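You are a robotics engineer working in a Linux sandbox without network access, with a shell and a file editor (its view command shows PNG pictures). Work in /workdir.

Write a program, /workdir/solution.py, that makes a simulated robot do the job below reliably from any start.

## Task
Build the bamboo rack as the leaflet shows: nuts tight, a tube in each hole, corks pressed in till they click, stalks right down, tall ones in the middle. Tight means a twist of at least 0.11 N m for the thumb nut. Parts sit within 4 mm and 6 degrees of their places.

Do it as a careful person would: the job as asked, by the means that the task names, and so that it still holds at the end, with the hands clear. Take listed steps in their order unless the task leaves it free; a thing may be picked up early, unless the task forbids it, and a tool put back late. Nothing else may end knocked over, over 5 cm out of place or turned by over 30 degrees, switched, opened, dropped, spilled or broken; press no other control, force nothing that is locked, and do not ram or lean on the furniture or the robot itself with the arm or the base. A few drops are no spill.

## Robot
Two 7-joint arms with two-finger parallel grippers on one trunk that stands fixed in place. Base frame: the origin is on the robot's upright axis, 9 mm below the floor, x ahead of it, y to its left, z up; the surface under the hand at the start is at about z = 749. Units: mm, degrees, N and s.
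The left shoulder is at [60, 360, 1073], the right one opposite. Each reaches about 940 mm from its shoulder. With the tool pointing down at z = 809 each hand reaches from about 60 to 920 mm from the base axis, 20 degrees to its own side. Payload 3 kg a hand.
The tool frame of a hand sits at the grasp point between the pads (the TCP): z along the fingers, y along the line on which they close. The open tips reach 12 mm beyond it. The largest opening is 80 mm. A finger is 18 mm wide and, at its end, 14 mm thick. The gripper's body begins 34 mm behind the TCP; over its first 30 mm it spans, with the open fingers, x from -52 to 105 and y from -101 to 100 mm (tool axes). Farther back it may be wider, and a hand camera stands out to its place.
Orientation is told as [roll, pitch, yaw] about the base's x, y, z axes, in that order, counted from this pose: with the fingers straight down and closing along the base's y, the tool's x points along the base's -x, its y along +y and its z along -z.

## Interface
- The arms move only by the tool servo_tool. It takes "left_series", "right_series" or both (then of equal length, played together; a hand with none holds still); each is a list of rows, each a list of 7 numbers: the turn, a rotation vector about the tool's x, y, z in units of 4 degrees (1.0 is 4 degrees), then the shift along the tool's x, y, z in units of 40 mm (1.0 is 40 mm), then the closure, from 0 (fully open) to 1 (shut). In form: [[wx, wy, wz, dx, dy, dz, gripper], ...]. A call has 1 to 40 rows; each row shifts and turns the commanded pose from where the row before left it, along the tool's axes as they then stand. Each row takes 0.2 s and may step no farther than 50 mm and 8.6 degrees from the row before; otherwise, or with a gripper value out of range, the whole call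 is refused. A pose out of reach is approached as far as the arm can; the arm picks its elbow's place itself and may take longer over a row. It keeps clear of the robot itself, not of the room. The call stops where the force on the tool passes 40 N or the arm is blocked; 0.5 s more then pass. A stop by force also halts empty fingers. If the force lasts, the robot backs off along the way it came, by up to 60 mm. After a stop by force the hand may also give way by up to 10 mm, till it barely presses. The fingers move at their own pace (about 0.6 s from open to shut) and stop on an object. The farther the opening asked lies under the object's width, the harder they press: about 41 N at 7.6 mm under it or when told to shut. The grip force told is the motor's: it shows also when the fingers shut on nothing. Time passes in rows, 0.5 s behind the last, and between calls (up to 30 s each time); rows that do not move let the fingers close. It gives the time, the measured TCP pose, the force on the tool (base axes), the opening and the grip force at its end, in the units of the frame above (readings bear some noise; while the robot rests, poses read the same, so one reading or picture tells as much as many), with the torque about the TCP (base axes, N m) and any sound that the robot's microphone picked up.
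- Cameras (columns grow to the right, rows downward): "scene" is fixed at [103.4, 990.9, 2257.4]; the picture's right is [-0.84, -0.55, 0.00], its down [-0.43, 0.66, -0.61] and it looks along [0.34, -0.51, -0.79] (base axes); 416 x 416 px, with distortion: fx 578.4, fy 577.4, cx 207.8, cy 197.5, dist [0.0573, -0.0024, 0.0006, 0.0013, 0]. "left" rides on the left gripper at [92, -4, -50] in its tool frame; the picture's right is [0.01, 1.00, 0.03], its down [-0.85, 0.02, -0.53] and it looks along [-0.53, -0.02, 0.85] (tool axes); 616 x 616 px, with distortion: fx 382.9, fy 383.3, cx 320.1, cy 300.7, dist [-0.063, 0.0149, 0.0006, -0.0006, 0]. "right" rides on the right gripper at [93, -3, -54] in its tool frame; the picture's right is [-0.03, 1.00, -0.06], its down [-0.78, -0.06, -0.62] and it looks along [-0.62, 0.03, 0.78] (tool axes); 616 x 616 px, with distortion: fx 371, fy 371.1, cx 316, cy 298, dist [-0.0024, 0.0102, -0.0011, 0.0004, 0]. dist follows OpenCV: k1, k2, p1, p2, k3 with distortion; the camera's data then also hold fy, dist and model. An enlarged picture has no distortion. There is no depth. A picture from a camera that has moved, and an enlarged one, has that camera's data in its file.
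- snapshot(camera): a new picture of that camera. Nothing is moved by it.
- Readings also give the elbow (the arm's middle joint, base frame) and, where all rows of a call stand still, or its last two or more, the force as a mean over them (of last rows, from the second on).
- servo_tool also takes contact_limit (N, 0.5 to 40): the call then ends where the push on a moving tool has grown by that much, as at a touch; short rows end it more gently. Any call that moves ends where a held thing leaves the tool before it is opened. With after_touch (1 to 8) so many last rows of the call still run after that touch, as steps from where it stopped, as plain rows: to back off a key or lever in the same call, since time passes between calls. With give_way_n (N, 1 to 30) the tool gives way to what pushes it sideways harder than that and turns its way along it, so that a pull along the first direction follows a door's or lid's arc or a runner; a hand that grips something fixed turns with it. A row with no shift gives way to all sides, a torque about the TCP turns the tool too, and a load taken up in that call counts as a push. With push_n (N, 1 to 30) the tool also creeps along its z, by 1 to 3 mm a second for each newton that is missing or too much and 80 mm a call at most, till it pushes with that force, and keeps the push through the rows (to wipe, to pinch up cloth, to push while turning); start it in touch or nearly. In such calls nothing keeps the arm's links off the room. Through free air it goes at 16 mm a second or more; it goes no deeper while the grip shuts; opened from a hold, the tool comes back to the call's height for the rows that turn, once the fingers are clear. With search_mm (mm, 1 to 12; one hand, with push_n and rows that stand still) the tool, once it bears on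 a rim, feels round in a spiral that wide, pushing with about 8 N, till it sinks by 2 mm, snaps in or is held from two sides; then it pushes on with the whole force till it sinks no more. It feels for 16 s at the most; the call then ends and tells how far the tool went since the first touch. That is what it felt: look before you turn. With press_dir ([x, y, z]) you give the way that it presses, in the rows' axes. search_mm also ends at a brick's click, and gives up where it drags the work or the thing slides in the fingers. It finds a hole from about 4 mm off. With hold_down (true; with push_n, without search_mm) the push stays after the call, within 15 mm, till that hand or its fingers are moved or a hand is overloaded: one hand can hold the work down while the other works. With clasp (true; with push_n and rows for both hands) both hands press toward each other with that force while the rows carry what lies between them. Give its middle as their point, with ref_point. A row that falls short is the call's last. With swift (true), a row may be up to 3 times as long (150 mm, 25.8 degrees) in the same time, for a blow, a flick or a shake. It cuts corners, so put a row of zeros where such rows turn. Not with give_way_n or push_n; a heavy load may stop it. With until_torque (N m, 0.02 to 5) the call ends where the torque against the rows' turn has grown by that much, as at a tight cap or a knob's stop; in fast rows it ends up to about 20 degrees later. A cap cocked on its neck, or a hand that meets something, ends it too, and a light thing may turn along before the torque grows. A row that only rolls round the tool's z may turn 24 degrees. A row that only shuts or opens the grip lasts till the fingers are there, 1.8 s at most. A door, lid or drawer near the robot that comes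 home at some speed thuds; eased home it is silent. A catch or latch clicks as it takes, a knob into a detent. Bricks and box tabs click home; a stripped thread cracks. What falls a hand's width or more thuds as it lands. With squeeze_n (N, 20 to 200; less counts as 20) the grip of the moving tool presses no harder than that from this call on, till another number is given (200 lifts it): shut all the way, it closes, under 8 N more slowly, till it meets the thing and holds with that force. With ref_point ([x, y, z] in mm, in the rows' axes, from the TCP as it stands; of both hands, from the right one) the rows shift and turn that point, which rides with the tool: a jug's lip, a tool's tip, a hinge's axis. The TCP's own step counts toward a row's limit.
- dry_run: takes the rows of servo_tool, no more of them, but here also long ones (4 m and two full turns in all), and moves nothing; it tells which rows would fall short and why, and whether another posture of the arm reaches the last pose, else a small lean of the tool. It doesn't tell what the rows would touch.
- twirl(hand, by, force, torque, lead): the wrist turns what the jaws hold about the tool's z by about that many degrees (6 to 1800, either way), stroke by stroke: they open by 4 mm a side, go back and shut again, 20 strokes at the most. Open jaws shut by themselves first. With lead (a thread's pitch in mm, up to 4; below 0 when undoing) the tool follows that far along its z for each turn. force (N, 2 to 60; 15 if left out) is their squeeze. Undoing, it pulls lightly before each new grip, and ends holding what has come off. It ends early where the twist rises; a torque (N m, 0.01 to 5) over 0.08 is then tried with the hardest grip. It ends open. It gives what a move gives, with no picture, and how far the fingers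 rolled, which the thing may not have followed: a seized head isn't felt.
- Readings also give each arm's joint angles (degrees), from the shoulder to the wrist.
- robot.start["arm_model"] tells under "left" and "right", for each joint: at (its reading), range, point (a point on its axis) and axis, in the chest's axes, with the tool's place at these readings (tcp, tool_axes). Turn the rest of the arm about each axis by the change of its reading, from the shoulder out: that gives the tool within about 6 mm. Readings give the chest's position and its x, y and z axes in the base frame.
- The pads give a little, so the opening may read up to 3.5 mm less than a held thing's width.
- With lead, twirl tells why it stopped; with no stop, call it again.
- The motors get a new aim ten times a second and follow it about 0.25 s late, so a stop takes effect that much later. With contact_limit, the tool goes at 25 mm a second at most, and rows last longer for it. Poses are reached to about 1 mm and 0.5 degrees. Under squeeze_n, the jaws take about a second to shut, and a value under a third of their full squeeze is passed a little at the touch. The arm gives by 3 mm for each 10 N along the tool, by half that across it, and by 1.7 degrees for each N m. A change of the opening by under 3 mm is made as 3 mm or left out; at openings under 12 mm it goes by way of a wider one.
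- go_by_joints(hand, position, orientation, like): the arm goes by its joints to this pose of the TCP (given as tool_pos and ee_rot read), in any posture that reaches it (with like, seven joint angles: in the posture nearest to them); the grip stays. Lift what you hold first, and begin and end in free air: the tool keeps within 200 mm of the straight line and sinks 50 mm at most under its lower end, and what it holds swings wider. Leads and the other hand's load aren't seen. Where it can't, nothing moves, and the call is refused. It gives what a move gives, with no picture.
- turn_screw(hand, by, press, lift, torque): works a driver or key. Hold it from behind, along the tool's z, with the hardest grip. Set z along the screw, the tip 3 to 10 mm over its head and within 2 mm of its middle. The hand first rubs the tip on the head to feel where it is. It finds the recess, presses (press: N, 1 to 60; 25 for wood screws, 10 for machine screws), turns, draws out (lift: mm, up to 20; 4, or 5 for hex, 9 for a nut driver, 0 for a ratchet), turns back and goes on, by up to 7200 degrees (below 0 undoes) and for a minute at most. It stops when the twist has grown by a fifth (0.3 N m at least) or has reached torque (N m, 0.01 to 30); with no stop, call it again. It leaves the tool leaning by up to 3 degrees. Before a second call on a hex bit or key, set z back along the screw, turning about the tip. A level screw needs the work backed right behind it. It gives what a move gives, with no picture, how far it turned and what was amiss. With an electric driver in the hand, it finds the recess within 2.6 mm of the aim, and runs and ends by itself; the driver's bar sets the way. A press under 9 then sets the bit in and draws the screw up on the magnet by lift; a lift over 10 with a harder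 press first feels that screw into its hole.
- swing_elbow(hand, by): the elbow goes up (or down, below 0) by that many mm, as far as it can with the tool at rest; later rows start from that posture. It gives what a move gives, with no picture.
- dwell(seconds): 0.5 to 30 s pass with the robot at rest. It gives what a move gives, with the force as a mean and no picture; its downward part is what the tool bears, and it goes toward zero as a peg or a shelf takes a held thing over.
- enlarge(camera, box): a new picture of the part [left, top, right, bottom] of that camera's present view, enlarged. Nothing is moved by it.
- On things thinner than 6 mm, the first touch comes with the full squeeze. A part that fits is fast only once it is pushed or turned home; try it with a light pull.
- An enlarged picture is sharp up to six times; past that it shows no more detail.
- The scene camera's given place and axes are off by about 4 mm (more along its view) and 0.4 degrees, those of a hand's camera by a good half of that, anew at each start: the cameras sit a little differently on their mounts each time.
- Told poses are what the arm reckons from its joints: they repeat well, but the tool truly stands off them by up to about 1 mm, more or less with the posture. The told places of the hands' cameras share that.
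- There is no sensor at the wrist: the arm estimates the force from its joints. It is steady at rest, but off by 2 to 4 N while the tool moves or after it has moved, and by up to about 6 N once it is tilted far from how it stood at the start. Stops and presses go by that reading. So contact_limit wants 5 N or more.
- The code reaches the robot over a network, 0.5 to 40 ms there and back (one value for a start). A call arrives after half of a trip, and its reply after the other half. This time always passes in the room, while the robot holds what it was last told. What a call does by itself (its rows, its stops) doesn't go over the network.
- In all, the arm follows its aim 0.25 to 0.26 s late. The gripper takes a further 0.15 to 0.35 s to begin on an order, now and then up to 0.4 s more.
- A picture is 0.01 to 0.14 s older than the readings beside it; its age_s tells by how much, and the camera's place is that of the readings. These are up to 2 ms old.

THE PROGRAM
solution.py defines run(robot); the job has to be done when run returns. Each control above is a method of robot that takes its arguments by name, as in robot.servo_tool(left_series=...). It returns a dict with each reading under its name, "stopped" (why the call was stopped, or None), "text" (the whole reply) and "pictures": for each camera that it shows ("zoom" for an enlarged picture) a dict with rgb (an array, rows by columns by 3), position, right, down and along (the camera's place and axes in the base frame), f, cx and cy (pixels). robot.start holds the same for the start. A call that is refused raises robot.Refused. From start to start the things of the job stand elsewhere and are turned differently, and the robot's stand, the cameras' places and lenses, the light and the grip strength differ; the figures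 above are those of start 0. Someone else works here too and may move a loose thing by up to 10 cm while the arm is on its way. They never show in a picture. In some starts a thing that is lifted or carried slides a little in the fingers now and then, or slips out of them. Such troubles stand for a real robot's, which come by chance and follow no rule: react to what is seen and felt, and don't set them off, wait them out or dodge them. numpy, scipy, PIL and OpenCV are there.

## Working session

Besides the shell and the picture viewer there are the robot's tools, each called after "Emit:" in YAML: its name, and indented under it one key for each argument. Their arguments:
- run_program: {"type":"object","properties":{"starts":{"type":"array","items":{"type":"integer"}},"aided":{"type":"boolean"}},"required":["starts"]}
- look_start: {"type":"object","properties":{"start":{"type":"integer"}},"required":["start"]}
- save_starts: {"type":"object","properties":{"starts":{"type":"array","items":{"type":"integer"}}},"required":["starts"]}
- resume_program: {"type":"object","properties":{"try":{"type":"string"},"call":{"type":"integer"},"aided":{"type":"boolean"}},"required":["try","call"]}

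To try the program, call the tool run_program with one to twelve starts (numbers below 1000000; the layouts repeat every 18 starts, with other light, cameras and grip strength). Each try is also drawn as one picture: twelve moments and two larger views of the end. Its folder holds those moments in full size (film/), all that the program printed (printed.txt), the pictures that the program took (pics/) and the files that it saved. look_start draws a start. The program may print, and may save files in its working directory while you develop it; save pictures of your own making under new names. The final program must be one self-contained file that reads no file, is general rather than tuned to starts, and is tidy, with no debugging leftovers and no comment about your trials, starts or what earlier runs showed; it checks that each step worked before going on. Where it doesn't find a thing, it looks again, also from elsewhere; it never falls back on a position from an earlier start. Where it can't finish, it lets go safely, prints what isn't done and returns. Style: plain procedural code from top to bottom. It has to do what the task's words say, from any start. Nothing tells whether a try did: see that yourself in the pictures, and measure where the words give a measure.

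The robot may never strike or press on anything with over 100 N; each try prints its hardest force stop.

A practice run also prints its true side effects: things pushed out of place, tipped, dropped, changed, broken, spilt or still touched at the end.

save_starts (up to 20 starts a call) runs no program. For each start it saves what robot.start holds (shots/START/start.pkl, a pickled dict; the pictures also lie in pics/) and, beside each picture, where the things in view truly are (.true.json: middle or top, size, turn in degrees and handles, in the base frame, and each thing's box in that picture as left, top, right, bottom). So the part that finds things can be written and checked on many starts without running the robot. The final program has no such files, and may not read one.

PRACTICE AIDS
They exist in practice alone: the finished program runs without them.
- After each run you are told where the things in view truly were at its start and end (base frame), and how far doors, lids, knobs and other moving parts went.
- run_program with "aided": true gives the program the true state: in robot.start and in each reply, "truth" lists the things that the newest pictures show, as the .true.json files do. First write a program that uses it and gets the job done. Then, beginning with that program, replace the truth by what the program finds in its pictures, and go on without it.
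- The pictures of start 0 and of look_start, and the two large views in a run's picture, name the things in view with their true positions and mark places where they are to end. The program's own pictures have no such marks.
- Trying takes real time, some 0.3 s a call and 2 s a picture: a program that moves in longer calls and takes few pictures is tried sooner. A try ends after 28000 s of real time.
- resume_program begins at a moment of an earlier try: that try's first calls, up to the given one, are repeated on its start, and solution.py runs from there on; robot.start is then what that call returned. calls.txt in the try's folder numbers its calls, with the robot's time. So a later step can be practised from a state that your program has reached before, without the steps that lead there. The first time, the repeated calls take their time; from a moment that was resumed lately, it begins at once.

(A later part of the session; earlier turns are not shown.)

Emit:
run_program:
  starts: [97,108,109,110,111,112,113,114,116,117]
  aided: true

```text
start 97: the program ran to its end; ended at 1569 s after 851 calls; force stops 0; side effects: none; picture: runs/047_start97/film.png
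truly, at the start (base frame, mm): rack base middle [630.0, 61.0, 789.0], turned 83.0 degrees; brass sleeve middle [783.0, 240.0, 767.0], turned -77.0 degrees; brass sleeve middle [602.0, 253.0, 775.0], turned 22.0 degrees; tube rail middle [610.0, 360.0, 765.0], turned -70.0 degrees; glass tube middle [750.0, 522.0, 792.0], turned 111.0 degrees; glass tube middle [698.0, 431.0, 800.0], turned -30.0 degrees; glass tube middle [763.0, 398.0, 800.0], turned 48.0 degrees; glass tube middle [776.0, 304.0, 800.0], turned 140.0 degrees; short bamboo stalk middle [803.0, -217.0, 841.0], turned 119.0 degrees; tall bamboo stalk middle [825.0, -164.0, 858.0], turned 38.0 degrees; tall bamboo stalk middle [920.0, -343.0, 754.0], turned 156.0 degrees; short bamboo stalk middle [843.0, -248.0, 841.0], turned 166.0 degrees; thumb nut middle [602.0, -159.0, 752.0], turned -88.0 degrees; thumb nut middle [644.0, -314.0, 757.0], turned -179.0 degrees; cork middle [687.0, -140.0, 761.0], turned -88.0 degrees; cork middle [756.0, -191.0, 761.0], turned -25.0 degrees
truly, at the end (base frame, mm): rack base middle [618.0, 50.0, 789.0], turned 103.0 degrees; brass sleeve middle [645.0, -63.0, 789.0], turned -100.0 degrees; brass sleeve middle [591.0, 164.0, 789.0], turned 48.0 degrees; tube rail middle [618.0, 51.0, 819.0], turned -77.0 degrees; glass tube middle [623.0, 26.0, 804.0], turned 75.0 degrees; glass tube middle [599.0, 126.0, 804.0], turned -66.0 degrees; glass tube middle [612.0, 75.0, 804.0], turned 17.0 degrees; glass tube middle [637.0, -25.0, 804.0], turned 117.0 degrees; short bamboo stalk middle [636.0, -25.0, 850.0], turned 154.0 degrees; tall bamboo stalk middle [612.0, 75.0, 867.0], turned -152.0 degrees; tall bamboo stalk middle [623.0, 26.0, 867.0], turned 122.0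 degrees; short bamboo stalk middle [599.0, 125.0, 850.0], turned 101.0 degrees; thumb nut middle [645.0, -64.0, 836.0], turned -112.0 degrees; thumb nut middle [591.0, 164.0, 836.0], turned -140.0 degrees; cork middle [623.0, 26.0, 856.0], turned -110.0 degrees; cork middle [637.0, -25.0, 856.0], turned 82.0 degrees
Trying again: the sleeve slipped out
Trying again: the sleeve slipped out
Trying again: the rail slipped out
Trying again: the nut is not where it was
Trying again: the nut slipped out
Trying again: the cork slipped out
Trying again: the tall stalk slipped out
The rack is built.

start 108: the program ran to its end; ended at 1363 s after 706 calls; force stops 0; side effects: none; picture: runs/047_start108/film.png
truly, at the start (base frame, mm): rack base middle [686.0, 72.0, 795.0], turned -23.0 degrees; brass sleeve middle [567.0, 346.0, 774.0], turned 100.0 degrees; brass sleeve middle [654.0, 416.0, 782.0], turned 37.0 degrees; tube rail middle [719.0, 314.0, 771.0], turned 80.0 degrees; glass tube middle [783.0, 453.0, 806.0], turned 14.0 degrees; glass tube middle [862.0, 408.0, 806.0], turned -32.0 degrees; glass tube middle [846.0, 302.0, 806.0], turned 81.0 degrees; glass tube middle [759.0, 270.0, 806.0], turned 90.0 degrees; short bamboo stalk middle [793.0, -134.0, 764.0], turned -43.0 degrees; tall bamboo stalk middle [653.0, -131.0, 764.0], turned 40.0 degrees; tall bamboo stalk middle [792.0, -384.0, 764.0], turned 69.0 degrees; short bamboo stalk middle [796.0, -275.0, 847.0], turned 99.0 degrees; thumb nut middle [618.0, -114.0, 756.0], turned -15.0 degrees; thumb nut middle [645.0, -285.0, 763.0], turned -169.0 degrees; cork middle [698.0, -149.0, 767.0], turned -20.0 degrees; cork middle [669.0, -249.0, 767.0], turned 90.0 degrees
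truly, at the end (base frame, mm): rack base middle [657.0, 41.0, 795.0], turned -62.0 degrees; brass sleeve middle [603.0, 142.0, 796.0], turned 82.0 degrees; brass sleeve middle [711.0, -62.0, 796.0], turned -8.0 degrees; tube rail middle [656.0, 41.0, 825.0], turned -62.0 degrees; glass tube middle [644.0, 62.0, 810.0], turned -24.0 degrees; glass tube middle [692.0, -27.0, 810.0], turned -61.0 degrees; glass tube middle [669.0, 17.0, 810.0], turned 43.0 degrees; glass tube middle [621.0, 108.0, 810.0], turned 72.0 degrees; short bamboo stalk middle [692.0, -27.0, 856.0], turned -70.0 degrees; tall bamboo stalk middle [669.0, 16.0, 873.0], turned -60.0 degrees; tall bamboo stalk middle [644.0, 61.0, 873.0], turned 173.0 degrees; short bamboo stalk middle [622.0, 108.0, 856.0], turned 19.0 degrees; thumb nut middle [710.0, -62.0, 841.0], turned 74.0 degrees; thumb nut middle [603.0, 143.0, 841.0], turned -153.0 degrees; cork middle [669.0, 17.0, 861.0], turned 3.0 degrees; cork middle [644.0, 62.0, 861.0], turned 137.0 degrees
Trying again: the sleeve slipped out
Trying again: the nut slipped out
Trying again: the tube slipped out
Trying again: the cork slipped out
The rack is built.

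start 109: the program ran to its end; ended at 890 s after 420 calls; force stops 0; side effects: none; picture: runs/047_start109/film.png
truly, at the start (base frame, mm): rack base middle [726.0, 21.0, 794.0], turned -18.0 degrees; brass sleeve middle [731.0, 336.0, 781.0], turned -82.0 degrees; brass sleeve middle [606.0, 292.0, 781.0], turned -79.0 degrees; tube rail middle [687.0, 350.0, 770.0], turned -96.0 degrees; glass tube middle [761.0, 460.0, 805.0], turned 20.0 degrees; glass tube middle [754.0, 410.0, 805.0], turned 3.0 degrees; glass tube middle [852.0, 337.0, 797.0], turned -73.0 degrees; glass tube middle [741.0, 298.0, 805.0], turned 40.0 degrees; short bamboo stalk middle [801.0, -131.0, 760.0], turned 81.0 degrees; tall bamboo stalk middle [781.0, -248.0, 862.0], turned 90.0 degrees; tall bamboo stalk middle [832.0, -377.0, 763.0], turned -41.0 degrees; short bamboo stalk middle [792.0, -325.0, 846.0], turned 165.0 degrees; thumb nut middle [616.0, -136.0, 762.0], turned 158.0 degrees; thumb nut middle [609.0, -279.0, 762.0], turned -38.0 degrees; cork middle [683.0, -140.0, 766.0], turned 47.0 degrees; cork middle [695.0, -235.0, 766.0], turned 130.0 degrees
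truly, at the end (base frame, mm): rack base middle [666.0, 49.0, 794.0], turned -57.0 degrees; brass sleeve middle [728.0, -48.0, 794.0], turned 179.0 degrees; brass sleeve middle [604.0, 146.0, 794.0], turned -87.0 degrees; tube rail middle [666.0, 49.0, 823.0], turned 123.0 degrees; glass tube middle [761.0, 460.0, 805.0], turned 20.0 degrees; glass tube middle [754.0, 410.0, 805.0], turned 3.0 degrees; glass tube middle [852.0, 337.0, 797.0], turned -73.0 degrees; glass tube middle [741.0, 298.0, 805.0], turned 40.0 degrees; short bamboo stalk middle [800.0, -131.0, 760.0], turned 81.0 degrees; tall bamboo stalk middle [781.0, -248.0, 862.0], turned 90.0 degrees; tall bamboo stalk middle [834.0, -379.0, 762.0], turned -40.0 degrees; short bamboo stalk middle [792.0, -325.0, 846.0], turned 165.0 degrees; thumb nut middle [603.0, 146.0, 841.0], turned -178.0 degrees; thumb nut middle [652.0, -28.0, 754.0], turned -20.0 degrees; cork middle [579.0, -60.0, 758.0], turned 52.0 degrees; cork middle [695.0, -235.0, 766.0], turned 130.0 degrees
Trying again: the nut slipped out
Not done: 1 x nut not in its place; 4 x tube not in its place; 4 x cork not in its place; 2 x short stalk not in its place; 2 x tall stalk not in its place

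start 110: the program ran to its end; ended at 1651 s after 836 calls; force stops 0; side effects: none; picture: runs/047_start110/film.png
truly, at the start (base frame, mm): rack base middle [732.0, -4.0, 789.0], turned -134.0 degrees; brass sleeve middle [694.0, 196.0, 775.0], turned 107.0 degrees; brass sleeve middle [786.0, 385.0, 775.0], turned -28.0 degrees; tube rail middle [812.0, 273.0, 765.0], turned -105.0 degrees; glass tube middle [931.0, 437.0, 756.0], turned 166.0 degrees; glass tube middle [961.0, 319.0, 800.0], turned 46.0 degrees; glass tube middle [890.0, 221.0, 800.0], turned -30.0 degrees; glass tube middle [837.0, 159.0, 800.0], turned 106.0 degrees; short bamboo stalk middle [768.0, -240.0, 841.0], turned -109.0 degrees; tall bamboo stalk middle [672.0, -221.0, 757.0], turned 39.0 degrees; tall bamboo stalk middle [711.0, -463.0, 758.0], turned -161.0 degrees; short bamboo stalk middle [744.0, -408.0, 841.0], turned -13.0 degrees; thumb nut middle [594.0, -285.0, 757.0], turned 38.0 degrees; thumb nut middle [534.0, -331.0, 749.0], turned -17.0 degrees; cork middle [727.0, -257.0, 761.0], turned 168.0 degrees; cork middle [661.0, -274.0, 761.0], turned 68.0 degrees
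truly, at the end (base frame, mm): 
Trying again: the sleeve slipped out
Trying again: the nut slipped out
Trying again: no nut can be taken
Trying again: no nut can be taken
Trying again: no nut can be taken
Trying again: no nut can be taken
Trying again: no nut can be taken
Trying again: no nut can be taken
Trying again: no nut can be taken
Trying again: no nut can be taken
Trying again: no nut can be taken
Not done: 1 x nut not in its place; 4 x tube not in its place; 4 x cork not in its place; 2 x short stalk not in its place; 2 x tall stalk not in its place

start 111: the program ran to its end; ended at 1420 s after 629 calls; force stops 0; side effects: none; picture: runs/047_start111/film.png
truly, at the start (base frame, mm): rack base middle [650.0, 34.0, 791.0], turned 57.0 degrees; brass sleeve middle [864.0, 223.0, 771.0], turned -62.0 degrees; brass sleeve middle [816.0, 333.0, 779.0], turned -172.0 degrees; tube rail middle [685.0, 382.0, 769.0], turned 91.0 degrees; glass tube middle [754.0, 498.0, 802.0], turned 140.0 degrees; glass tube middle [831.0, 425.0, 795.0], turned 128.0 degrees; glass tube middle [818.0, 369.0, 802.0], turned -151.0 degrees; glass tube middle [779.0, 233.0, 795.0], turned -76.0 degrees; short bamboo stalk middle [783.0, -115.0, 840.0], turned -135.0 degrees; tall bamboo stalk middle [818.0, -241.0, 856.0], turned -165.0 degrees; tall bamboo stalk middle [819.0, -361.0, 763.0], turned -104.0 degrees; short bamboo stalk middle [780.0, -200.0, 840.0], turned -1.0 degrees; thumb nut middle [584.0, -123.0, 754.0], turned -97.0 degrees; thumb nut middle [610.0, -237.0, 762.0], turned 56.0 degrees; cork middle [663.0, -140.0, 765.0], turned 168.0 degrees; cork middle [711.0, -176.0, 765.0], turned -152.0 degrees
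truly, at the end (base frame, mm): rack base middle [622.0, 35.0, 791.0], turned 96.0 degrees; brass sleeve middle [553.0, 93.0, 754.0], turned -176.0 degrees; brass sleeve middle [611.0, 144.0, 792.0], turned -63.0 degrees; tube rail middle [685.0, 382.0, 769.0], turned 91.0 degrees; glass tube middle [754.0, 498.0, 802.0], turned 140.0 degrees; glass tube middle [831.0, 425.0, 795.0], turned 128.0 degrees; glass tube middle [818.0, 369.0, 802.0], turned -151.0 degrees; glass tube middle [779.0, 233.0, 795.0], turned -76.0 degrees; short bamboo stalk middle [783.0, -115.0, 840.0], turned -135.0 degrees; tall bamboo stalk middle [818.0, -241.0, 856.0], turned -165.0 degrees; tall bamboo stalk middle [819.0, -361.0, 763.0], turned -104.0 degrees; short bamboo stalk middle [780.0, -200.0, 840.0], turned -1.0 degrees; thumb nut middle [584.0, -123.0, 754.0], turned -97.0 degrees; thumb nut middle [610.0, -237.0, 762.0], turned 56.0 degrees; cork middle [663.0, -140.0, 765.0], turned 168.0 degrees; cork middle [711.0, -176.0, 765.0], turned -152.0 degrees
Trying again: the sleeve slipped out
Trying again: the sleeve slipped out
Trying again: no sleeve can be taken
Trying again: no sleeve can be taken
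Trying again: no sleeve can be taken
Trying again: no sleeve can be taken
Trying again: no sleeve can be taken
Trying again: no sleeve can be taken
Trying again: no sleeve can be taken
Trying again: no sleeve can be taken
Not done: 1 x sleeve not in its place; 1 x rail not in its place; 2 x nut not in its place; 4 x tube not in its place; 4 x cork not in its place; 2 x short stalk not in its place; 2 x tall stalk not in its place

start 112: the program ran to its end; ended at 1029 s after 476 calls; force stops 0; side effects: none; picture: runs/047_start112/film.png
truly, at the start (base frame, mm): rack base middle [701.0, 97.0, 776.0], turned 151.0 degrees; brass sleeve middle [570.0, 253.0, 756.0], turned -124.0 degrees; brass sleeve middle [736.0, 347.0, 763.0], turned -30.0 degrees; tube rail middle [701.0, 414.0, 753.0], turned 84.0 degrees; glass tube middle [791.0, 575.0, 745.0], turned 1.0 degrees; glass tube middle [860.0, 429.0, 779.0], turned -23.0 degrees; glass tube middle [783.0, 370.0, 787.0], turned -161.0 degrees; glass tube middle [817.0, 206.0, 745.0], turned 0.0 degrees; short bamboo stalk middle [826.0, -69.0, 746.0], turned 119.0 degrees; tall bamboo stalk middle [786.0, -143.0, 750.0], turned -123.0 degrees; tall bamboo stalk middle [843.0, -298.0, 746.0], turned -30.0 degrees; short bamboo stalk middle [748.0, -186.0, 750.0], turned 65.0 degrees; thumb nut middle [580.0, -77.0, 738.0], turned 169.0 degrees; thumb nut middle [627.0, -209.0, 746.0], turned -129.0 degrees; cork middle [656.0, -72.0, 742.0], turned 12.0 degrees; cork middle [703.0, -184.0, 749.0], turned -92.0 degrees
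truly, at the end (base frame, mm): rack base middle [657.0, 67.0, 776.0], turned 122.0 degrees; brass sleeve middle [600.0, 162.0, 776.0], turned -133.0 degrees; brass sleeve middle [724.0, 322.0, 757.0], turned -45.0 degrees; tube rail middle [700.0, 414.0, 753.0], turned 83.0 degrees; glass tube middle [791.0, 575.0, 745.0], turned 1.0 degrees; glass tube middle [860.0, 429.0, 779.0], turned -23.0 degrees; glass tube middle [783.0, 370.0, 787.0], turned -161.0 degrees; glass tube middle [817.0, 206.0, 745.0], turned 0.0 degrees; short bamboo stalk middle [826.0, -69.0, 746.0], turned 119.0 degrees; tall bamboo stalk middle [786.0, -143.0, 750.0], turned -123.0 degrees; tall bamboo stalk middle [843.0, -298.0, 746.0], turned -30.0 degrees; short bamboo stalk middle [748.0, -186.0, 750.0], turned 65.0 degrees; thumb nut middle [580.0, -77.0, 738.0], turned 169.0 degrees; thumb nut middle [627.0, -209.0, 746.0], turned -129.0 degrees; cork middle [656.0, -72.0, 742.0], turned 12.0 degrees; cork middle [703.0, -184.0, 749.0], turned -92.0 degrees
Trying again: the sleeve slipped out
Trying again: no sleeve can be taken
Trying again: no sleeve can be taken
Trying again: no sleeve can be taken
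Trying again: no sleeve can be taken
Trying again: no sleeve can be taken
Trying again: no sleeve can be taken
Trying again: no sleeve can be taken
Trying again: no sleeve can be taken
Not done: 1 x sleeve not in its place; 1 x rail not in its place; 2 x nut not in its place; 4 x tube not in its place; 4 x cork not in its place; 2 x short stalk not in its place; 2 x tall stalk not in its place

start 113: the program ran to its end; ended at 1311 s after 622 calls; force stops 0; side effects: none; picture: runs/047_start113/film.png
truly, at the start (base frame, mm): rack base middle [743.0, 208.0, 781.0], turned -62.0 degrees; brass sleeve middle [708.0, 503.0, 768.0], turned 7.0 degrees; brass sleeve middle [540.0, 405.0, 768.0], turned 169.0 degrees; tube rail middle [650.0, 494.0, 759.0], turned -92.0 degrees; glass tube middle [859.0, 593.0, 750.0], turned 87.0 degrees; glass tube middle [735.0, 519.0, 792.0], turned 61.0 degrees; glass tube middle [819.0, 537.0, 784.0], turned 44.0 degrees; glass tube middle [831.0, 475.0, 784.0], turned 1.0 degrees; short bamboo stalk middle [846.0, -54.0, 752.0], turned -151.0 degrees; tall bamboo stalk middle [831.0, -127.0, 846.0], turned 31.0 degrees; tall bamboo stalk middle [828.0, -243.0, 846.0], turned 62.0 degrees; short bamboo stalk middle [811.0, -195.0, 830.0], turned -112.0 degrees; thumb nut middle [685.0, -35.0, 751.0], turned -138.0 degrees; thumb nut middle [675.0, -181.0, 751.0], turned 30.0 degrees; cork middle [775.0, -50.0, 755.0], turned 95.0 degrees; cork middle [772.0, -102.0, 755.0], turned 60.0 degrees
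truly, at the end (base frame, mm): rack base middle [715.0, 225.0, 781.0], turned -62.0 degrees; brass sleeve middle [766.0, 128.0, 781.0], turned -152.0 degrees; brass sleeve middle [665.0, 321.0, 781.0], turned 158.0 degrees; tube rail middle [716.0, 225.0, 809.0], turned -62.0 degrees; glass tube middle [859.0, 593.0, 750.0], turned 87.0 degrees; glass tube middle [735.0, 519.0, 792.0], turned 61.0 degrees; glass tube middle [819.0, 537.0, 784.0], turned 44.0 degrees; glass tube middle [831.0, 475.0, 784.0], turned 1.0 degrees; short bamboo stalk middle [849.0, -52.0, 752.0], turned -152.0 degrees; tall bamboo stalk middle [831.0, -127.0, 846.0], turned 31.0 degrees; tall bamboo stalk middle [827.0, -242.0, 846.0], turned 62.0 degrees; short bamboo stalk middle [811.0, -195.0, 830.0], turned -112.0 degrees; thumb nut middle [745.0, 190.0, 819.0], turned 29.0 degrees; thumb nut middle [664.0, 321.0, 825.0], turned 69.0 degrees; cork middle [775.0, -50.0, 755.0], turned 95.0 degrees; cork middle [772.0, -102.0, 755.0], turned 60.0 degrees
Trying again: the nut slipped out
Trying again: the nut slipped out
Trying again: no nut can be taken
Trying again: no nut can be taken
Trying again: no nut can be taken
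Trying again: no nut can be taken
Trying again: no nut can be taken
Trying again: no nut can be taken
Trying again: no nut can be taken
Trying again: no nut can be taken
Not done: 1 x nut not in its place; 4 x tube not in its place; 4 x cork not in its place; 2 x short stalk not in its place; 2 x tall stalk not in its place

start 114: the program ran to its end; ended at 1792 s after 940 calls; force stops 0; side effects: none; picture: runs/047_start114/film.png
truly, at the start (base frame, mm): rack base middle [717.0, -61.0, 778.0], turned 21.0 degrees; brass sleeve middle [600.0, 93.0, 756.0], turned 40.0 degrees; brass sleeve middle [587.0, 225.0, 764.0], turned 32.0 degrees; tube rail middle [701.0, 250.0, 754.0], turned -96.0 degrees; glass tube middle [868.0, 381.0, 781.0], turned -170.0 degrees; glass tube middle [794.0, 271.0, 789.0], turned -88.0 degrees; glass tube middle [833.0, 210.0, 789.0], turned 162.0 degrees; glass tube middle [877.0, 99.0, 781.0], turned -38.0 degrees; short bamboo stalk middle [791.0, -226.0, 746.0], turned 160.0 degrees; tall bamboo stalk middle [772.0, -367.0, 847.0], turned 121.0 degrees; tall bamboo stalk middle [831.0, -502.0, 742.0], turned 94.0 degrees; short bamboo stalk middle [809.0, -313.0, 830.0], turned 71.0 degrees; thumb nut middle [623.0, -278.0, 746.0], turned -119.0 degrees; thumb nut middle [593.0, -348.0, 746.0], turned 128.0 degrees; cork middle [739.0, -227.0, 750.0], turned 42.0 degrees; cork middle [687.0, -312.0, 750.0], turned 155.0 degrees
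truly, at the end (base frame, mm): rack base middle [660.0, -42.0, 778.0], turned 80.0 degrees; brass sleeve middle [680.0, 73.0, 778.0], turned 48.0 degrees; brass sleeve middle [641.0, -156.0, 778.0], turned 6.0 degrees; tube rail middle [661.0, -43.0, 807.0], turned -100.0 degrees; glass tube middle [655.0, -68.0, 793.0], turned 129.0 degrees; glass tube middle [673.0, 34.0, 793.0], turned -140.0 degrees; glass tube middle [665.0, -17.0, 793.0], turned 132.0 degrees; glass tube middle [647.0, -118.0, 793.0], turned 0.0 degrees; short bamboo stalk middle [673.0, 35.0, 839.0], turned -172.0 degrees; tall bamboo stalk middle [656.0, -67.0, 856.0], turned 102.0 degrees; tall bamboo stalk middle [666.0, -16.0, 856.0], turned 102.0 degrees; short bamboo stalk middle [648.0, -118.0, 839.0], turned 121.0 degrees; thumb nut middle [680.0, 73.0, 824.0], turned -109.0 degrees; thumb nut middle [641.0, -157.0, 824.0], turned 19.0 degrees; cork middle [655.0, -68.0, 844.0], turned 52.0 degrees; cork middle [647.0, -118.0, 844.0], turned 7.0 degrees
Trying again: the sleeve slipped out
Trying again: the nut is not where it was
Trying again: the nut slipped out
Trying again: the cork would not go in
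Trying again: the cork slipped out
Trying again: the rack is not where it was
Trying again: the rack is not where it was
Trying again: the tall stalk would not go in
Trying again: the tall stalk would not go in
Trying again: the tall stalk would not go in
Trying again: the tall stalk slipped out
The rack is built.

start 116: the program ran to its end; ended at 1767 s after 881 calls; force stops 0; side effects: none; picture: runs/047_start116/film.png
truly, at the start (base frame, mm): rack base middle [717.0, 173.0, 780.0], turned -156.0 degrees; brass sleeve middle [571.0, 407.0, 767.0], turned 74.0 degrees; brass sleeve middle [541.0, 345.0, 759.0], turned -15.0 degrees; tube rail middle [674.0, 438.0, 756.0], turned -80.0 degrees; glass tube middle [780.0, 564.0, 791.0], turned 130.0 degrees; glass tube middle [717.0, 475.0, 791.0], turned -65.0 degrees; glass tube middle [813.0, 445.0, 791.0], turned 108.0 degrees; glass tube middle [831.0, 362.0, 791.0], turned 11.0 degrees; short bamboo stalk middle [797.0, -37.0, 750.0], turned -52.0 degrees; tall bamboo stalk middle [780.0, -163.0, 753.0], turned -87.0 degrees; tall bamboo stalk middle [811.0, -188.0, 847.0], turned -9.0 degrees; short bamboo stalk middle [817.0, -235.0, 830.0], turned 77.0 degrees; thumb nut middle [600.0, -100.0, 741.0], turned -60.0 degrees; thumb nut middle [660.0, -254.0, 749.0], turned 9.0 degrees; cork middle [705.0, -26.0, 745.0], turned -142.0 degrees; cork middle [731.0, -123.0, 753.0], turned -22.0 degrees
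truly, at the end (base frame, mm): rack base middle [703.0, 186.0, 780.0], turned -137.0 degrees; brass sleeve middle [620.0, 109.0, 780.0], turned 47.0 degrees; brass sleeve middle [786.0, 263.0, 780.0], turned -7.0 degrees; tube rail middle [703.0, 187.0, 809.0], turned 43.0 degrees; glass tube middle [722.0, 204.0, 795.0], turned 109.0 degrees; glass tube middle [759.0, 237.0, 795.0], turned -85.0 degrees; glass tube middle [685.0, 169.0, 795.0], turned 99.0 degrees; glass tube middle [647.0, 135.0, 795.0], turned 13.0 degrees; short bamboo stalk middle [794.0, -34.0, 750.0], turned -51.0 degrees; tall bamboo stalk middle [780.0, -163.0, 753.0], turned -87.0 degrees; tall bamboo stalk middle [811.0, -188.0, 847.0], turned -9.0 degrees; short bamboo stalk middle [817.0, -235.0, 830.0], turned 77.0 degrees; thumb nut middle [786.0, 263.0, 826.0], turned 120.0 degrees; thumb nut middle [620.0, 109.0, 826.0], turned 40.0 degrees; cork middle [759.0, 237.0, 845.0], turned -126.0 degrees; cork middle [732.0, 132.0, 748.0], turned 111.0 degrees
Trying again: the nut slipped out
Trying again: the cork would not go in
Trying again: the cork slipped out
Trying again: no cork can be taken
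Trying again: no cork can be taken
Trying again: no cork can be taken
Trying again: no cork can be taken
Trying again: no cork can be taken
Trying again: no cork can be taken
Trying again: no cork can be taken
Trying again: no cork can be taken
Trying again: no cork can be taken
Not done: 1 x cork not in its place; 2 x short stalk not in its place; 2 x tall stalk not in its place

start 117: the program ran to its end; ended at 987 s after 512 calls; force stops 0; side effects: none; picture: runs/047_start117/film.png
truly, at the start (base frame, mm): rack base middle [713.0, -29.0, 794.0], turned 161.0 degrees; brass sleeve middle [856.0, 253.0, 781.0], turned 119.0 degrees; brass sleeve middle [647.0, 355.0, 781.0], turned 14.0 degrees; tube rail middle [734.0, 328.0, 771.0], turned -89.0 degrees; glass tube middle [859.0, 430.0, 805.0], turned -131.0 degrees; glass tube middle [855.0, 348.0, 805.0], turned -34.0 degrees; glass tube middle [793.0, 322.0, 805.0], turned -164.0 degrees; glass tube middle [867.0, 216.0, 805.0], turned -62.0 degrees; short bamboo stalk middle [781.0, -250.0, 845.0], turned 116.0 degrees; tall bamboo stalk middle [755.0, -288.0, 768.0], turned -162.0 degrees; tall bamboo stalk middle [820.0, -429.0, 764.0], turned 82.0 degrees; short bamboo stalk middle [803.0, -344.0, 845.0], turned 56.0 degrees; thumb nut middle [623.0, -316.0, 763.0], turned -85.0 degrees; thumb nut middle [565.0, -376.0, 755.0], turned -14.0 degrees; cork middle [659.0, -249.0, 767.0], turned 1.0 degrees; cork middle [649.0, -354.0, 767.0], turned 162.0 degrees
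truly, at the end (base frame, mm): rack base middle [653.0, 0.0, 794.0], turned 101.0 degrees; brass sleeve middle [675.0, -111.0, 795.0], turned 9.0 degrees; brass sleeve middle [631.0, 111.0, 795.0], turned 6.0 degrees; tube rail middle [653.0, 0.0, 823.0], turned -78.0 degrees; glass tube middle [666.0, -74.0, 809.0], turned -176.0 degrees; glass tube middle [657.0, -26.0, 809.0], turned -64.0 degrees; glass tube middle [648.0, 24.0, 809.0], turned 159.0 degrees; glass tube middle [638.0, 73.0, 809.0], turned -89.0 degrees; short bamboo stalk middle [667.0, -73.0, 853.0], turned 146.0 degrees; tall bamboo stalk middle [657.0, -26.0, 870.0], turned 100.0 degrees; tall bamboo stalk middle [647.0, 24.0, 870.0], turned 112.0 degrees; short bamboo stalk middle [638.0, 74.0, 853.0], turned -34.0 degrees; thumb nut middle [675.0, -111.0, 839.0], turned -45.0 degrees; thumb nut middle [631.0, 110.0, 839.0], turned 16.0 degrees; cork middle [657.0, -26.0, 859.0], turned 74.0 degrees; cork middle [666.0, -74.0, 859.0], turned -153.0 degrees
Trying again: the jaws missed the cork
The rack is built.
```

```bash
cd /workdir/dev; cat src/60_plan.py
```

```text
# ---------------------------------------------------------------- planning

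def rack():
    return [now.base] + [thing(kind, now.base.pose @ pose) for (kind, _, _), pose in now.mounted.items()]


def on_base(x, z):
    return pose_of(now.scale * np.array([x, 0, z]))


def host_of(step):
    return next((other for other in now.mounted if other[0] == HOST.get(step[0]) and other[1] in (0, step[1])), None)


def entry_of(step):
    """The pose of a part whose foot is just meeting the rack."""
    host = host_of(step)
    offset = now.mounted[host] @ inverse(on_base(*host[1:])) if host else np.eye(4)
    return now.base.pose @ offset @ on_base(step[1], ENTRY[step[0]])


def mouths(step):
    """The points at which a part first meets the rack."""
    return to_world(entry_of(step), [[now.scale * x, 0, 0] for x in (RODS if step[0] == "rail" else (0,))])


def all_but(*bodies):
    return [body for body in (*now.scenery, *now.parts, *rack()) if all(body is not other for other in bodies)]


def obstacles(*without):
    return [with_leaves(body) for body in all_but(*without)] + now.rests


def load_of(hand):
    return now.held if now.held and now.held.hand == hand else None


def held_part():
    return thing(now.held.kind, tool(now.held.hand) @ now.held.pose)


def arm_bodies(hand, pose, angles):
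    _, _, _, elbow, wrist, _, _ = kinematics(hand, angles[None])[1][0]
    forearm = make_body("hand", pose_of(wrist, turn_onto(UP, unit(elbow - wrist))), [(True, 0, 0, 75, 75, -60, 440)])
    return [gripper(pose, opening(hand)), forearm]


@cache
def hand_skin():
    """Points on the shut hand, the gap that each needs, and the way in which it moves as the jaws open."""
    solids = gripper(np.eye(4), 0.01).solids
    parts = [(surface(solids[:2], 3.5), 1.0, 0.5), (surface(solids[2:6], 5), 2.0, 0.5), (surface(solids[6:], 12), 7.0, 0)]
    return (np.vstack([points for points, _, _ in parts]), np.concatenate([np.full(len(points), gap) for points, gap, _ in parts]),
            np.vstack([np.sign(points) * Y_AXIS * share for points, _, share in parts]))


def arm_skin(hand, pose, angles, width, load=None):
    """Points on a hand, its forearm and what it holds, and the gap that each needs."""
    points, gaps, opens = hand_skin()
    _, _, _, elbow, wrist, _, _ = kinematics(hand, angles[None])[1][0]
    held = to_world(load.pose, surface(with_leaves(thing(load.kind, load.pose)).solids, 8)) if load else np.zeros((0, 3))
    points = to_world(pose, np.vstack([points + width * opens, held]))
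    return np.vstack([points, np.linspace(wrist, elbow, 6)]), np.r_[gaps, np.zeros(len(held)), np.full(6, 80)]


def rooms_from(points, gaps, bodies, enough):
    """By how much the points clear each body, beyond the gaps that they need; at most what is enough."""
    rooms = np.array(np.broadcast_to(enough, len(bodies)), float)
    if bodies:
        middles = np.array([body.pose[:3, 3] + body.ball[0] * body.pose[:3, 2] for body in bodies])
        radii = np.array([body.ball[1] for body in bodies]) + np.maximum(rooms, 0)
        near = cdist(middles, points) < radii[:, None] + gaps
        for k in np.flatnonzero(near.any(1)):
            rooms[k] = min(rooms[k], (distance_to(bodies[k], points[near[k]]) - gaps[near[k]]).min())
    return rooms


def clearance(points, gaps, bodies, enough):
    return rooms_from(points, gaps, bodies, enough).min(initial=enough)


def grips(kind):
    """The ways to hold a thing: the tool's pose in the thing's frame, the width between the pads, and a cost."""
    def grip(pad_middle, lean, width, cost, yaw=0):
        axes = tool_axes(0, lean, yaw)
        return Record(pose=pose_of(pad_middle - PAD_AHEAD * axes[:, 2], axes), lean=lean, width=width, cost=cost)

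    def extent(lean):
        return PAD_HALF * (abs(np.cos(np.radians(lean))) + abs(np.sin(np.radians(lean))))

    size, width = now.scale, 2 * thing(kind, np.eye(4)).solids[0][4]
    if kind == "base":
        return [grip([x * size, side * 26.2 * size, POCKET_FLOOR * size + 1.5 + extent(lean)], lean, 29.5 * size, abs(x) / 10 + abs(lean) / 4)
                for x, side, lean in product(HOLES, (-1, 1), (0, -10, 10))]
    if kind == "rail":
        by_edges = [grip([x, 0, z], lean, width, abs(x) / 12 + abs(lean) / 10 + (z > 5))
                    for x, lean in product(span(50, 12.5), (0, -12, 12)) for z in (4.2, extent(lean) + 1.5)]
        by_holes = [grip([x * size, 0, extent(0) + z], 0, 24.5 * size, 3 + z + abs(x) / 12, yaw=90)
                    for x, z in product((0, -50, 50), (1.5, 4))]
        return by_edges + by_holes
    ways = []
    for lean in (*span(90, 15), -110, 110, -135, 135):
        if kind in ("nut", "cork"):
            heights = [extent(lean) + (2.5 if kind == "nut" else 9.5) if abs(lean) <= 90 else length_of(kind) - extent(lean) - 1.5]
        else:
            heights = size * np.array(GRIP_HEIGHTS[kind])
        shallow = extent(lean) - min(width / 2 - 1.2, 5)
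        for (rank, height), out in product(enumerate(heights), (0, shallow / 2, shallow) if abs(lean) >= 45 else (0,)):
            way = grip([np.sign(lean) * out, 0, height], lean, width, rank + out / 5 + abs(lean) / (12 if kind in PROUD else 90) + 0.7 * (lean % 90 > 0))
            points, gaps, _ = hand_skin()
            if distance_to(with_leaves(thing(kind, np.eye(4))), to_world(way.pose, points[gaps > 2])).min() > 2:
                ways.append(way)
    return ways


def same_poses(body):
    """The poses in which a body would look just as it does."""
    if body.kind in ("base", "rail"):
        return np.array([body.pose @ pose_of(0, turn(UP, spin)) for spin in ((0,) if body.kind == "base" else (0, 180))])
    pose = body.pose @ pose_of(0, turn(UP, heading(body.pose[2 if tilt(body.pose) > 5 else 0, :3])))
    ends = [pose, pose @ pose_of(UP * length_of("sleeve"), turn(Y_AXIS, 180))] if body.kind == "sleeve" else [pose]
    return np.array([end @ pose_of(0, turn(UP, spin)) for end in ends for spin in range(0, 360, 10)])


def crowding(hand, pose, angles, width, bodies):
    """The cost of working with open jaws at a pose, coming along the tool and leaving upward; and how far to open."""
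    mats = [body for body in bodies if body.kind == "mat"]
    bodies = [body for body in bodies if body.kind != "mat"]
    weights = np.array([0.02 if body.kind == "base" else 0.1 for body in bodies])
    best = np.inf, 0
    for play, cost in ((14, 0), (9, 0.7), (5, 2.5)):
        points, gaps = arm_skin(hand, pose, angles, width + play)
        heights = points[:, 2] - gaps + 0.8 - now.table
        sunk = np.maximum(0, MAT * now.scale - heights)
        coming = points - sunk[:, None] / max(-pose[2, 2], 0.3) * pose[:3, 2]
        low = np.vstack([points[sunk > 0], coming[sunk > 0]]) * [1, 1, 0] + UP * (now.table + 3)
        beside = min([distance_to(mat, low).min(initial=6) for mat in mats], default=6)
        if cost < best[0] and heights.min() > 0 and beside > 0.3 and width + play < 80:
            rooms = np.full(len(bodies), 8.0)
            for back, up in SWEEP:
                if rooms.min() > 0:
                    rooms = rooms_from(points - back * pose[:3, 2] + up * UP, gaps, bodies, rooms)
            if rooms.min() > 0:
                best = min(best, (cost + weights @ (8 - rooms) ** 2 + 0.15 * (6 - beside) ** 2, width + play))
    return best


def stances(hand, body, ways):
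    """For each way to hold a body: the tool's poses all round it, with the arm's posture and its cost.

    A thing that lies may also be taken askew, as it swings into line when the jaws close.
    Poses in which a grip has failed cost more, and after setbacks all costs are shuffled a little.
    """
    found = []
    for swing in (0, -20, 20, -40, 40) if getattr(body, "may_swing", False) else (0,):
        poses = same_poses(body)[None] @ np.array([way.pose for way in ways])[:, None]
        poses[..., :3, :3] = turn(UP, swing) @ poses[..., :3, :3]
        angles, costs = (values.reshape(*poses.shape[:2], -1) for values in postures(hand, poses))
        costs = (costs[..., 0] + abs(angles[..., 6]) / 120 + abs(angles[..., 4]) / 150 + 6 * abs(poses[..., 2, 1])
                 + 3 * np.maximum(0, SIDE[hand] * poses[..., 1, 2])
                 + np.linalg.norm(body.pose[:3, 3] - shoulder(hand)) / 100 + abs(swing) / 5 + getattr(body, "cost", 0))
        failures = sum((np.linalg.norm(poses[..., :3, 3] - pose[:3, 3], axis=-1) < 8)
                       & (abs(poses[..., :3, 1] @ pose[:3, 1]) > 0.95) for pose in now.failed_grips)
        costs += 20 * failures ** 2 + now.chance.random((len(ways), 1)) * min(1.5 * now.setbacks, 8)
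        slant = np.radians(abs(swing))
        found += [Record(hand=hand, body=body, way=way, poses=poses[k], angles=angles[k], costs=costs[k], best=None,
                         width=way.width / np.cos(slant) + 25 * np.tan(slant))
                  for k, way in enumerate(ways) if np.isfinite(costs[k]).any()]
    return found


def gateway(body, pose):
    """From where the tool comes to its pose at a body: from above at a place that is to be filled, else from behind."""
    return shifted(pose, UP * body.hover) if hasattr(body, "hover") else backed(pose, APPROACH)


def easiest(stance, around):
    """The easiest of a stance's poses among the bodies around it."""
    if stance.best is None:
        stance.best = Record(cost=np.inf)
        for k in np.argsort(stance.costs):
            if stance.costs[k] < stance.best.cost - 0.5:
                cost, width = crowding(stance.hand, stance.poses[k], stance.angles[k], stance.width, around)
                better = stance.costs[k] + cost < stance.best.cost
                if better and np.isfinite(postures(stance.hand, gateway(stance.body, stance.poses[k]))[1][0]):
                    stance.best = Record(cost=stance.costs[k] + cost, pose=stance.poses[k], width=width, body=stance.body)
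    return stance.best


def plan_transfer(parts, targets, ways, gone=(), dearest=60, onward=None):
    """The easiest way to take one of the parts to one of the targets in one grip, or None.

    onward gives the further cost of getting on from a target.
    """
    options, best = [], None
    for hand in HANDS:
        picks = [stance for part in parts for stance in stances(hand, part, ways)]
        if len(targets) > 6:
            picks = [pick for pick in picks if easiest(pick, obstacles(pick.body, *gone)).cost < dearest]
        usable = [way for way in ways if any(pick.way is way for pick in picks)]
        puts = [stance for target in targets if usable for stance in stances(hand, target, usable)]
        options += [(pick.way.cost + pick.costs.min() + put.costs.min(), pick, put)
                    for pick, put in product(picks, puts) if pick.way is put.way]
    for least, pick, put in sorted(options, key=lambda option: option[0]):
        limit, around = dearest - getattr(put.body, "onward", 0), [pick.body, *gone]
        if least > limit - 0.5:
            continue
        cost = pick.way.cost + easiest(pick, obstacles(*around)).cost
        if cost + put.costs.min() < limit and cost + easiest(put, obstacles(*around)).cost < limit:
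            if onward and not hasattr(put.body, "onward"):
                put.body.onward = onward(put.body)
            cost += put.best.cost + getattr(put.body, "onward", 0)
            if cost < dearest:
                dearest, best = cost, Record(hand=pick.hand, grip=pick.way, pick=pick.best, put=put.best, cost=cost)
    return best


def floor_room(points, *without):
    """How far places lie from everything that stands on the table, from the mats' rims and from the table's edge."""
    places = points.reshape(-1, 3) * [1, 1, 0]
    room = to_local(now.table_edge, places)[:, 0] + 10
    for body in obstacles(*without):
        if body.kind == "mat":
            rim = (abs(to_local(body.pose, places)[:, :2]) - body.solids[0][3:5]).max(1)
            room = np.minimum(room, 5 * abs(rim) - 60)
        else:
            room = np.minimum(room, distance_to(body, places + UP * (now.table + 15)))
    return room.reshape(points.shape[:-1])


def free_spots(part):
    """The part, upright and lying as far as it can rest like that, at free places that suit one arm or both."""
    places = grid(np.arange(440, 800, 20), now.middle + span(400, 20), [0])
    left, right = (np.maximum(0, abs(np.hypot(*(places - shoulder(hand)).T[:2]) - 600) - 60) / 30 for hand in HANDS)
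    skin, spots = surface(with_leaves(part).solids, 40) - UP * length_of(part.kind) / 2, []
    for lean in (87,) if part.kind in STEM else (0,) if part.kind == "rail" else (0, 90):
        for yaw in range(0, 360, 30) if lean or part.kind == "rail" else (0,):
            axes = turn(UP, yaw) @ turn(Y_AXIS, lean)
            room = floor_room(places[:, None] + skin @ axes.T, part).min(1)
            costs = np.where(room > 15, np.maximum(0, 60 - room) / 10 + lean / 15, np.inf)
            for k in {(costs + strain).argmin() for strain in (left + right, left + right / 10, right + left / 10)}:
                foot = places[k] - axes[:, 2] * [1, 1, 0] * length_of(part.kind) / 2
                spot = pose_of(foot + UP * (support_at(places[k]) + (lean > 0) * part.solids[0][3]), axes)
                spots.append(Record(**vars(thing(part.kind, spot)), cost=costs[k] + (left[k] + right[k]) / 3, hover=25))
    return [spot for spot in spots if np.isfinite(spot.cost)]


def rack_strain(pose):
    """How badly the base would stand for the arms; infinite if neither can turn a nut on one of its rods."""
    rods = to_world(pose, [[x * now.scale, 0, 0] for x in RODS])
    left, right = (np.linalg.norm((rods - shoulder(hand))[:, :2], axis=1) for hand in HANDS)
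    farthest = np.minimum(left, right).max()
    strain = np.clip((right.max() - 745) / 12, 0, 4) + np.clip((left.max() - 780) / 20, 0, 4) + max(0, farthest - 745) / 12
    brink = max(0, 100 - to_local(now.table_edge, rods)[:, 0].min()) / 30
    return strain + brink if farthest < 775 else np.inf


def plan_base():
    """The way to slide the base to where the arms reach all of it, or None if it is best left where it is."""
    start, skin, options = now.base.pose, surface(now.base.solids[:1], 12), []
    for x, y, yaw in grid(np.arange(-240, 20, 15), span(150, 15), span(90, 10)):
        step = np.array([x, y, 0, 0, 0, np.radians(yaw)])
        options.append((rack_strain(advanced(start, step)) + 1.5 + hypot(x, y) / 80 + abs(yaw) / 50, step))
    around, targets = [body for body in obstacles(now.base) if all(body.kind != kind for kind, _, _ in now.mounted)], []
    for cost, step in sorted(options, key=lambda option: option[0]):
        if cost >= rack_strain(start) or len(targets) == 6:
            break
        swept = np.vstack([to_world(advanced(start, share * step), skin) for share in np.linspace(0, 1, 9)[1:]])
        gaps = np.repeat(np.linspace(2, 14, 8), len(skin))
        if to_local(now.table_edge, swept)[:, 0].min() > 0 and clearance(swept, gaps, around, 0) >= 0:
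            swept = [body for x in RODS for body in in_twirl((advanced(start, step) @ on_base(x, 0))[:3, 3])]
            targets.append(Record(**vars(thing("base", advanced(start, step))), cost=cost + 3 * len(swept)))
    return plan_transfer([now.base], targets, grips("base"))


def plan_mounting(parts, seats, gone=()):
    """The easiest way to take one of the parts straight to one of the seats, or None."""
    best = None
    for kind in dict.fromkeys(seat.kind for seat in seats):
        ways = [way for way in grips(kind) if abs(way.lean) <= 90]
        of_kind = ([body for body in bodies if body.kind == kind] for bodies in (parts, seats))
        best = plan_transfer(*of_kind, ways, gone, best.cost if best else 60) or best
    return best


def plan_relay(parts, seats, gone=()):
    """The way to set one of the parts down where it can be taken better, or None."""
    def onward(spot):
        plan = plan_mounting([spot], seats, [part, *gone])
        if plan:
            return max(0, plan.cost - 26) / 2
        return 15 if tilt(spot.pose) > 5 and plan_transfer([spot], upright, ways, [part, *gone]) else np.inf

    for part in parts:
        spots, ways = free_spots(part), grips(part.kind)
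        upright = [spot for spot in spots if tilt(spot.pose) < 5]
        if plan := plan_transfer([part], spots, ways, gone, 100, onward if seats else None):
            return plan
    return None


def plan_drag(parts):
    """The way to draw one of the parts out of a tight place with the shut fingertips on top of it, or None."""
    ways = [Record(pose=pose_of(0, tool_axes(0, lean)) @ pose_of([PAD_HALF * np.sign(lean), 0, -TIP]), width=0)
            for lean in span(60, 10)]
    plans = []
    for part, hand in product(parts, HANDS):
        skin, around = to_world(part.pose, surface(part.solids, 4)), obstacles(part)
        crest = skin[np.hypot(*(skin - middle_of(part)).T[:2]) < 6, 2].max()
        top = thing("hole", at_height(pose_of(middle_of(part)), crest))
        touches = [easiest(stance, around) for stance in stances(hand, top, ways) if crest < now.table + 45]
        for touch, azimuth in product([touch for touch in touches if touch.cost < np.inf], range(0, 360, 20)):
            pull = DRAG * turn(UP, azimuth)[:, 0]
            (angles,), (awkward,) = postures(hand, shifted(touch.pose, pull))
            rooms = np.array([[rooms_from(points + share * pull, gaps, around, 0) for share in np.linspace(0, 1, 6)]
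                              for points, gaps in (arm_skin(hand, touch.pose, angles, 0), (skin, np.zeros(len(skin))))])
            if awkward < np.inf and (rooms - rooms[:, :1]).min() > -1:
                cost = touch.cost + awkward - min(floor_room(skin + pull, part).min(), 50)
                plans.append(Record(hand=hand, pose=touch.pose, pull=pull, cost=cost))
    return min(plans, key=lambda plan: plan.cost, default=None)


def parts_for(seats):
    return [part for part in now.parts if any(part.kind == seat.kind for seat in seats)]


def plan_step(seats):
    """What to do next toward filling the seats: mount a part, set one down elsewhere first, or clear the way to one."""
    parts = parts_for(seats)
    swept = [body for seat in seats if seat.kind == "nut" for body in in_twirl(seat.pose[:3, 3]) if body.kind in STEM]
    if swept and (plan := plan_relay(swept, [])):
        return plan
    for askew in (False, True):
        for part in parts:
            part.may_swing = askew and part.kind in GRIP_HEIGHTS and abs(tilt(part.pose) - 90) < 20
        chosen = [part for part in parts if part.may_swing == askew]
        plan = plan_mounting(chosen, seats) or plan_relay(chosen, seats)
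        if plan:
            return plan
    for part, other in sorted(product(parts, now.parts), key=lambda pair: distance_to(pair[0], axis_points(pair[1])).min()):
        if other is not part and distance_to(part, axis_points(other)).min() < 130:
            plan = (plan_mounting([part], seats, [other]) or plan_relay([part], seats, [other])) and plan_relay([other], [])
            if plan:
                return plan
    return None


def open_seats():
    """The parts of the leaflet's present step that are still to be mounted, each in its place, from left to right."""
    steps = [step for step in STEPS if step not in now.mounted]
    seats = [Record(**vars(thing(kind, now.base.pose @ on_base(x, z + PROUD.get(kind, 0)))), step=(kind, x, z))
             for kind, x, z in steps if z == steps[0][2]]
    seats.sort(key=lambda seat: -seat.pose[1, 3])
    for rank, seat in enumerate(seats):
        seat.cost, seat.hover = 4 * rank, entry_of(seat.step)[2, 3] - seat.pose[2, 3] + HOVER
    return seats


def ladder(hand, pose, angles, heights):
    """Poses above a pose at each of the heights, drawn in where the arm needs that, and their postures."""
    inward = unit((shoulder(hand) - pose[:3, 3]) * [1, 1, 0])
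    rises, slants = np.maximum(0, heights - pose[2, 3]), np.linspace(0, 0.4, 6)
    poses = np.array([shifted(pose, rise * UP + slant * max(0, rise - 60) * inward) for rise, slant in product(rises, slants)])
    angles, awkward = solve(hand, poses, angles)
    chosen = (np.minimum(awkward, 20).reshape(len(rises), -1) + 4 * slants).argmin(1) + len(slants) * np.arange(len(rises))
    return list(zip(poses[chosen], angles[chosen]))


def arc(hand, start, end):
    """Poses and postures, a row apart, as the joints turn from one pose and posture to another without the tool sagging."""
    shares = np.linspace(0, 1, 121)[:, None]
    angles = start[1] + shares * (end[1] - start[1])
    poses = kinematics(hand, angles)[0]
    misfits = difference(poses[0], start[0]) * (1 - shares) + difference(poses[-1], end[0]) * shares
    poses[:, 2, 3] = np.maximum(poses[:, 2, 3], np.linspace(poses[0, 2, 3], poses[-1, 2, 3], len(poses)))
    steps = np.diff(poses, axis=0)
    effort = np.maximum(np.linalg.norm(steps[:, :3, 3], axis=1), 212 * np.linalg.norm(steps[:, :3, :3], axis=(1, 2)))
    marks = np.linspace(0, effort.sum(), int(effort.sum() / 36) + 1, endpoint=False)
    knots = np.r_[np.searchsorted(np.r_[0, effort.cumsum()], marks), len(steps)]
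    angles = solve(hand, poses[knots], angles[knots])[0]
    return list(zip(map(advanced, kinematics(hand, angles)[0], misfits[knots]), angles))


def route(hand, goal, width):
    """Poses and postures on the lowest way to a goal that keeps well clear of everything: up and across, then down."""
    start, load = tool(hand), load_of(hand)
    (posture,), (awkward,) = postures(hand, goal)
    if np.isinf(awkward):
        raise Setback("a place is out of reach")
    around = obstacles() + [make_body("table", pose_of(UP * now.table), [(False, 0, 0, 2000, 2000, -100, 0)])]
    lowest = min(start[2, 3], goal[2, 3])
    heights = np.arange(lowest, max(lowest + 1, now.table + 480), 25)
    up, down = ladder(hand, start, joints(hand), heights), ladder(hand, goal, posture, heights)
    tried = []
    for level in range(len(heights)):
        across = arc(hand, up[level], down[level])
        margins = [min(22, 14 * k, 14 * (len(across) - 1 - k)) for k in range(len(across))]
        lack = max([margin - clearance(*arm_skin(hand, pose, angles, width, load), around, margin)
                    for (pose, angles), margin in zip(across, margins) if margin], default=0)
        tried.append((lack, level, across))
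        if lack <= 0:
            break
    lack, level, across = min(tried)
    note("route", lack, level, len(across)) if lack > 0 else None
    climb, descent = ([rung for rung in rungs[1:level + 1] if rung[0][2, 3] > end[2, 3]] for rungs, end in ((up, start), (down, goal)))
    return climb + across[1:], descent[-2::-1] + [(goal, posture)]


def plan_put(targets):
    """The easiest way to bring the held part to one of the targets as it lies in the fingers, or None."""
    grip = Record(pose=inverse(now.held.pose), width=now.held.width + 2)
    puts = [easiest(stance, obstacles()) for target in targets if target.kind == now.held.kind
            for stance in stances(now.held.hand, target, [grip])]
    return min([put for put in puts if put.cost < np.inf], key=lambda put: put.cost, default=None)


def in_twirl(rod):
    """The things that a hand would sweep as it twirls a nut on the rod."""
    disc = make_body("hand", pose_of([*rod[:2], now.table]), [(True, 0, 0, 130, 130, 115, 400)])
    return [body for body in (*now.scenery, *now.parts) if body.kind in ("leaflet", *STEM)
            and distance_to(disc, to_world(body.pose, surface(with_leaves(body).solids, 15))).min() < 0]


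def view_pose(hand, point, azimuth, elevation, distance):
    """The tool's pose from which its camera looks at a point."""
    direction = turn(UP, azimuth) @ turn(Y_AXIS, elevation)[:, 0]
    axes = tool_axes(0, elevation - 60, azimuth)
    return pose_of(point - distance * direction - axes @ now.camera[hand][:3, 3], axes)


def drawn_in(hand, pose):
    """The nearest pose toward the shoulder that the arm reaches with ease."""
    inward = unit((shoulder(hand) - pose[:3, 3]) * [1, 1, 0])
    poses = [shifted(pose, way * inward) for way in range(0, 400, 10)]
    return poses[np.argmin(np.maximum(postures(hand, poses)[1], 1) + np.arange(len(poses)) / 20)]
```

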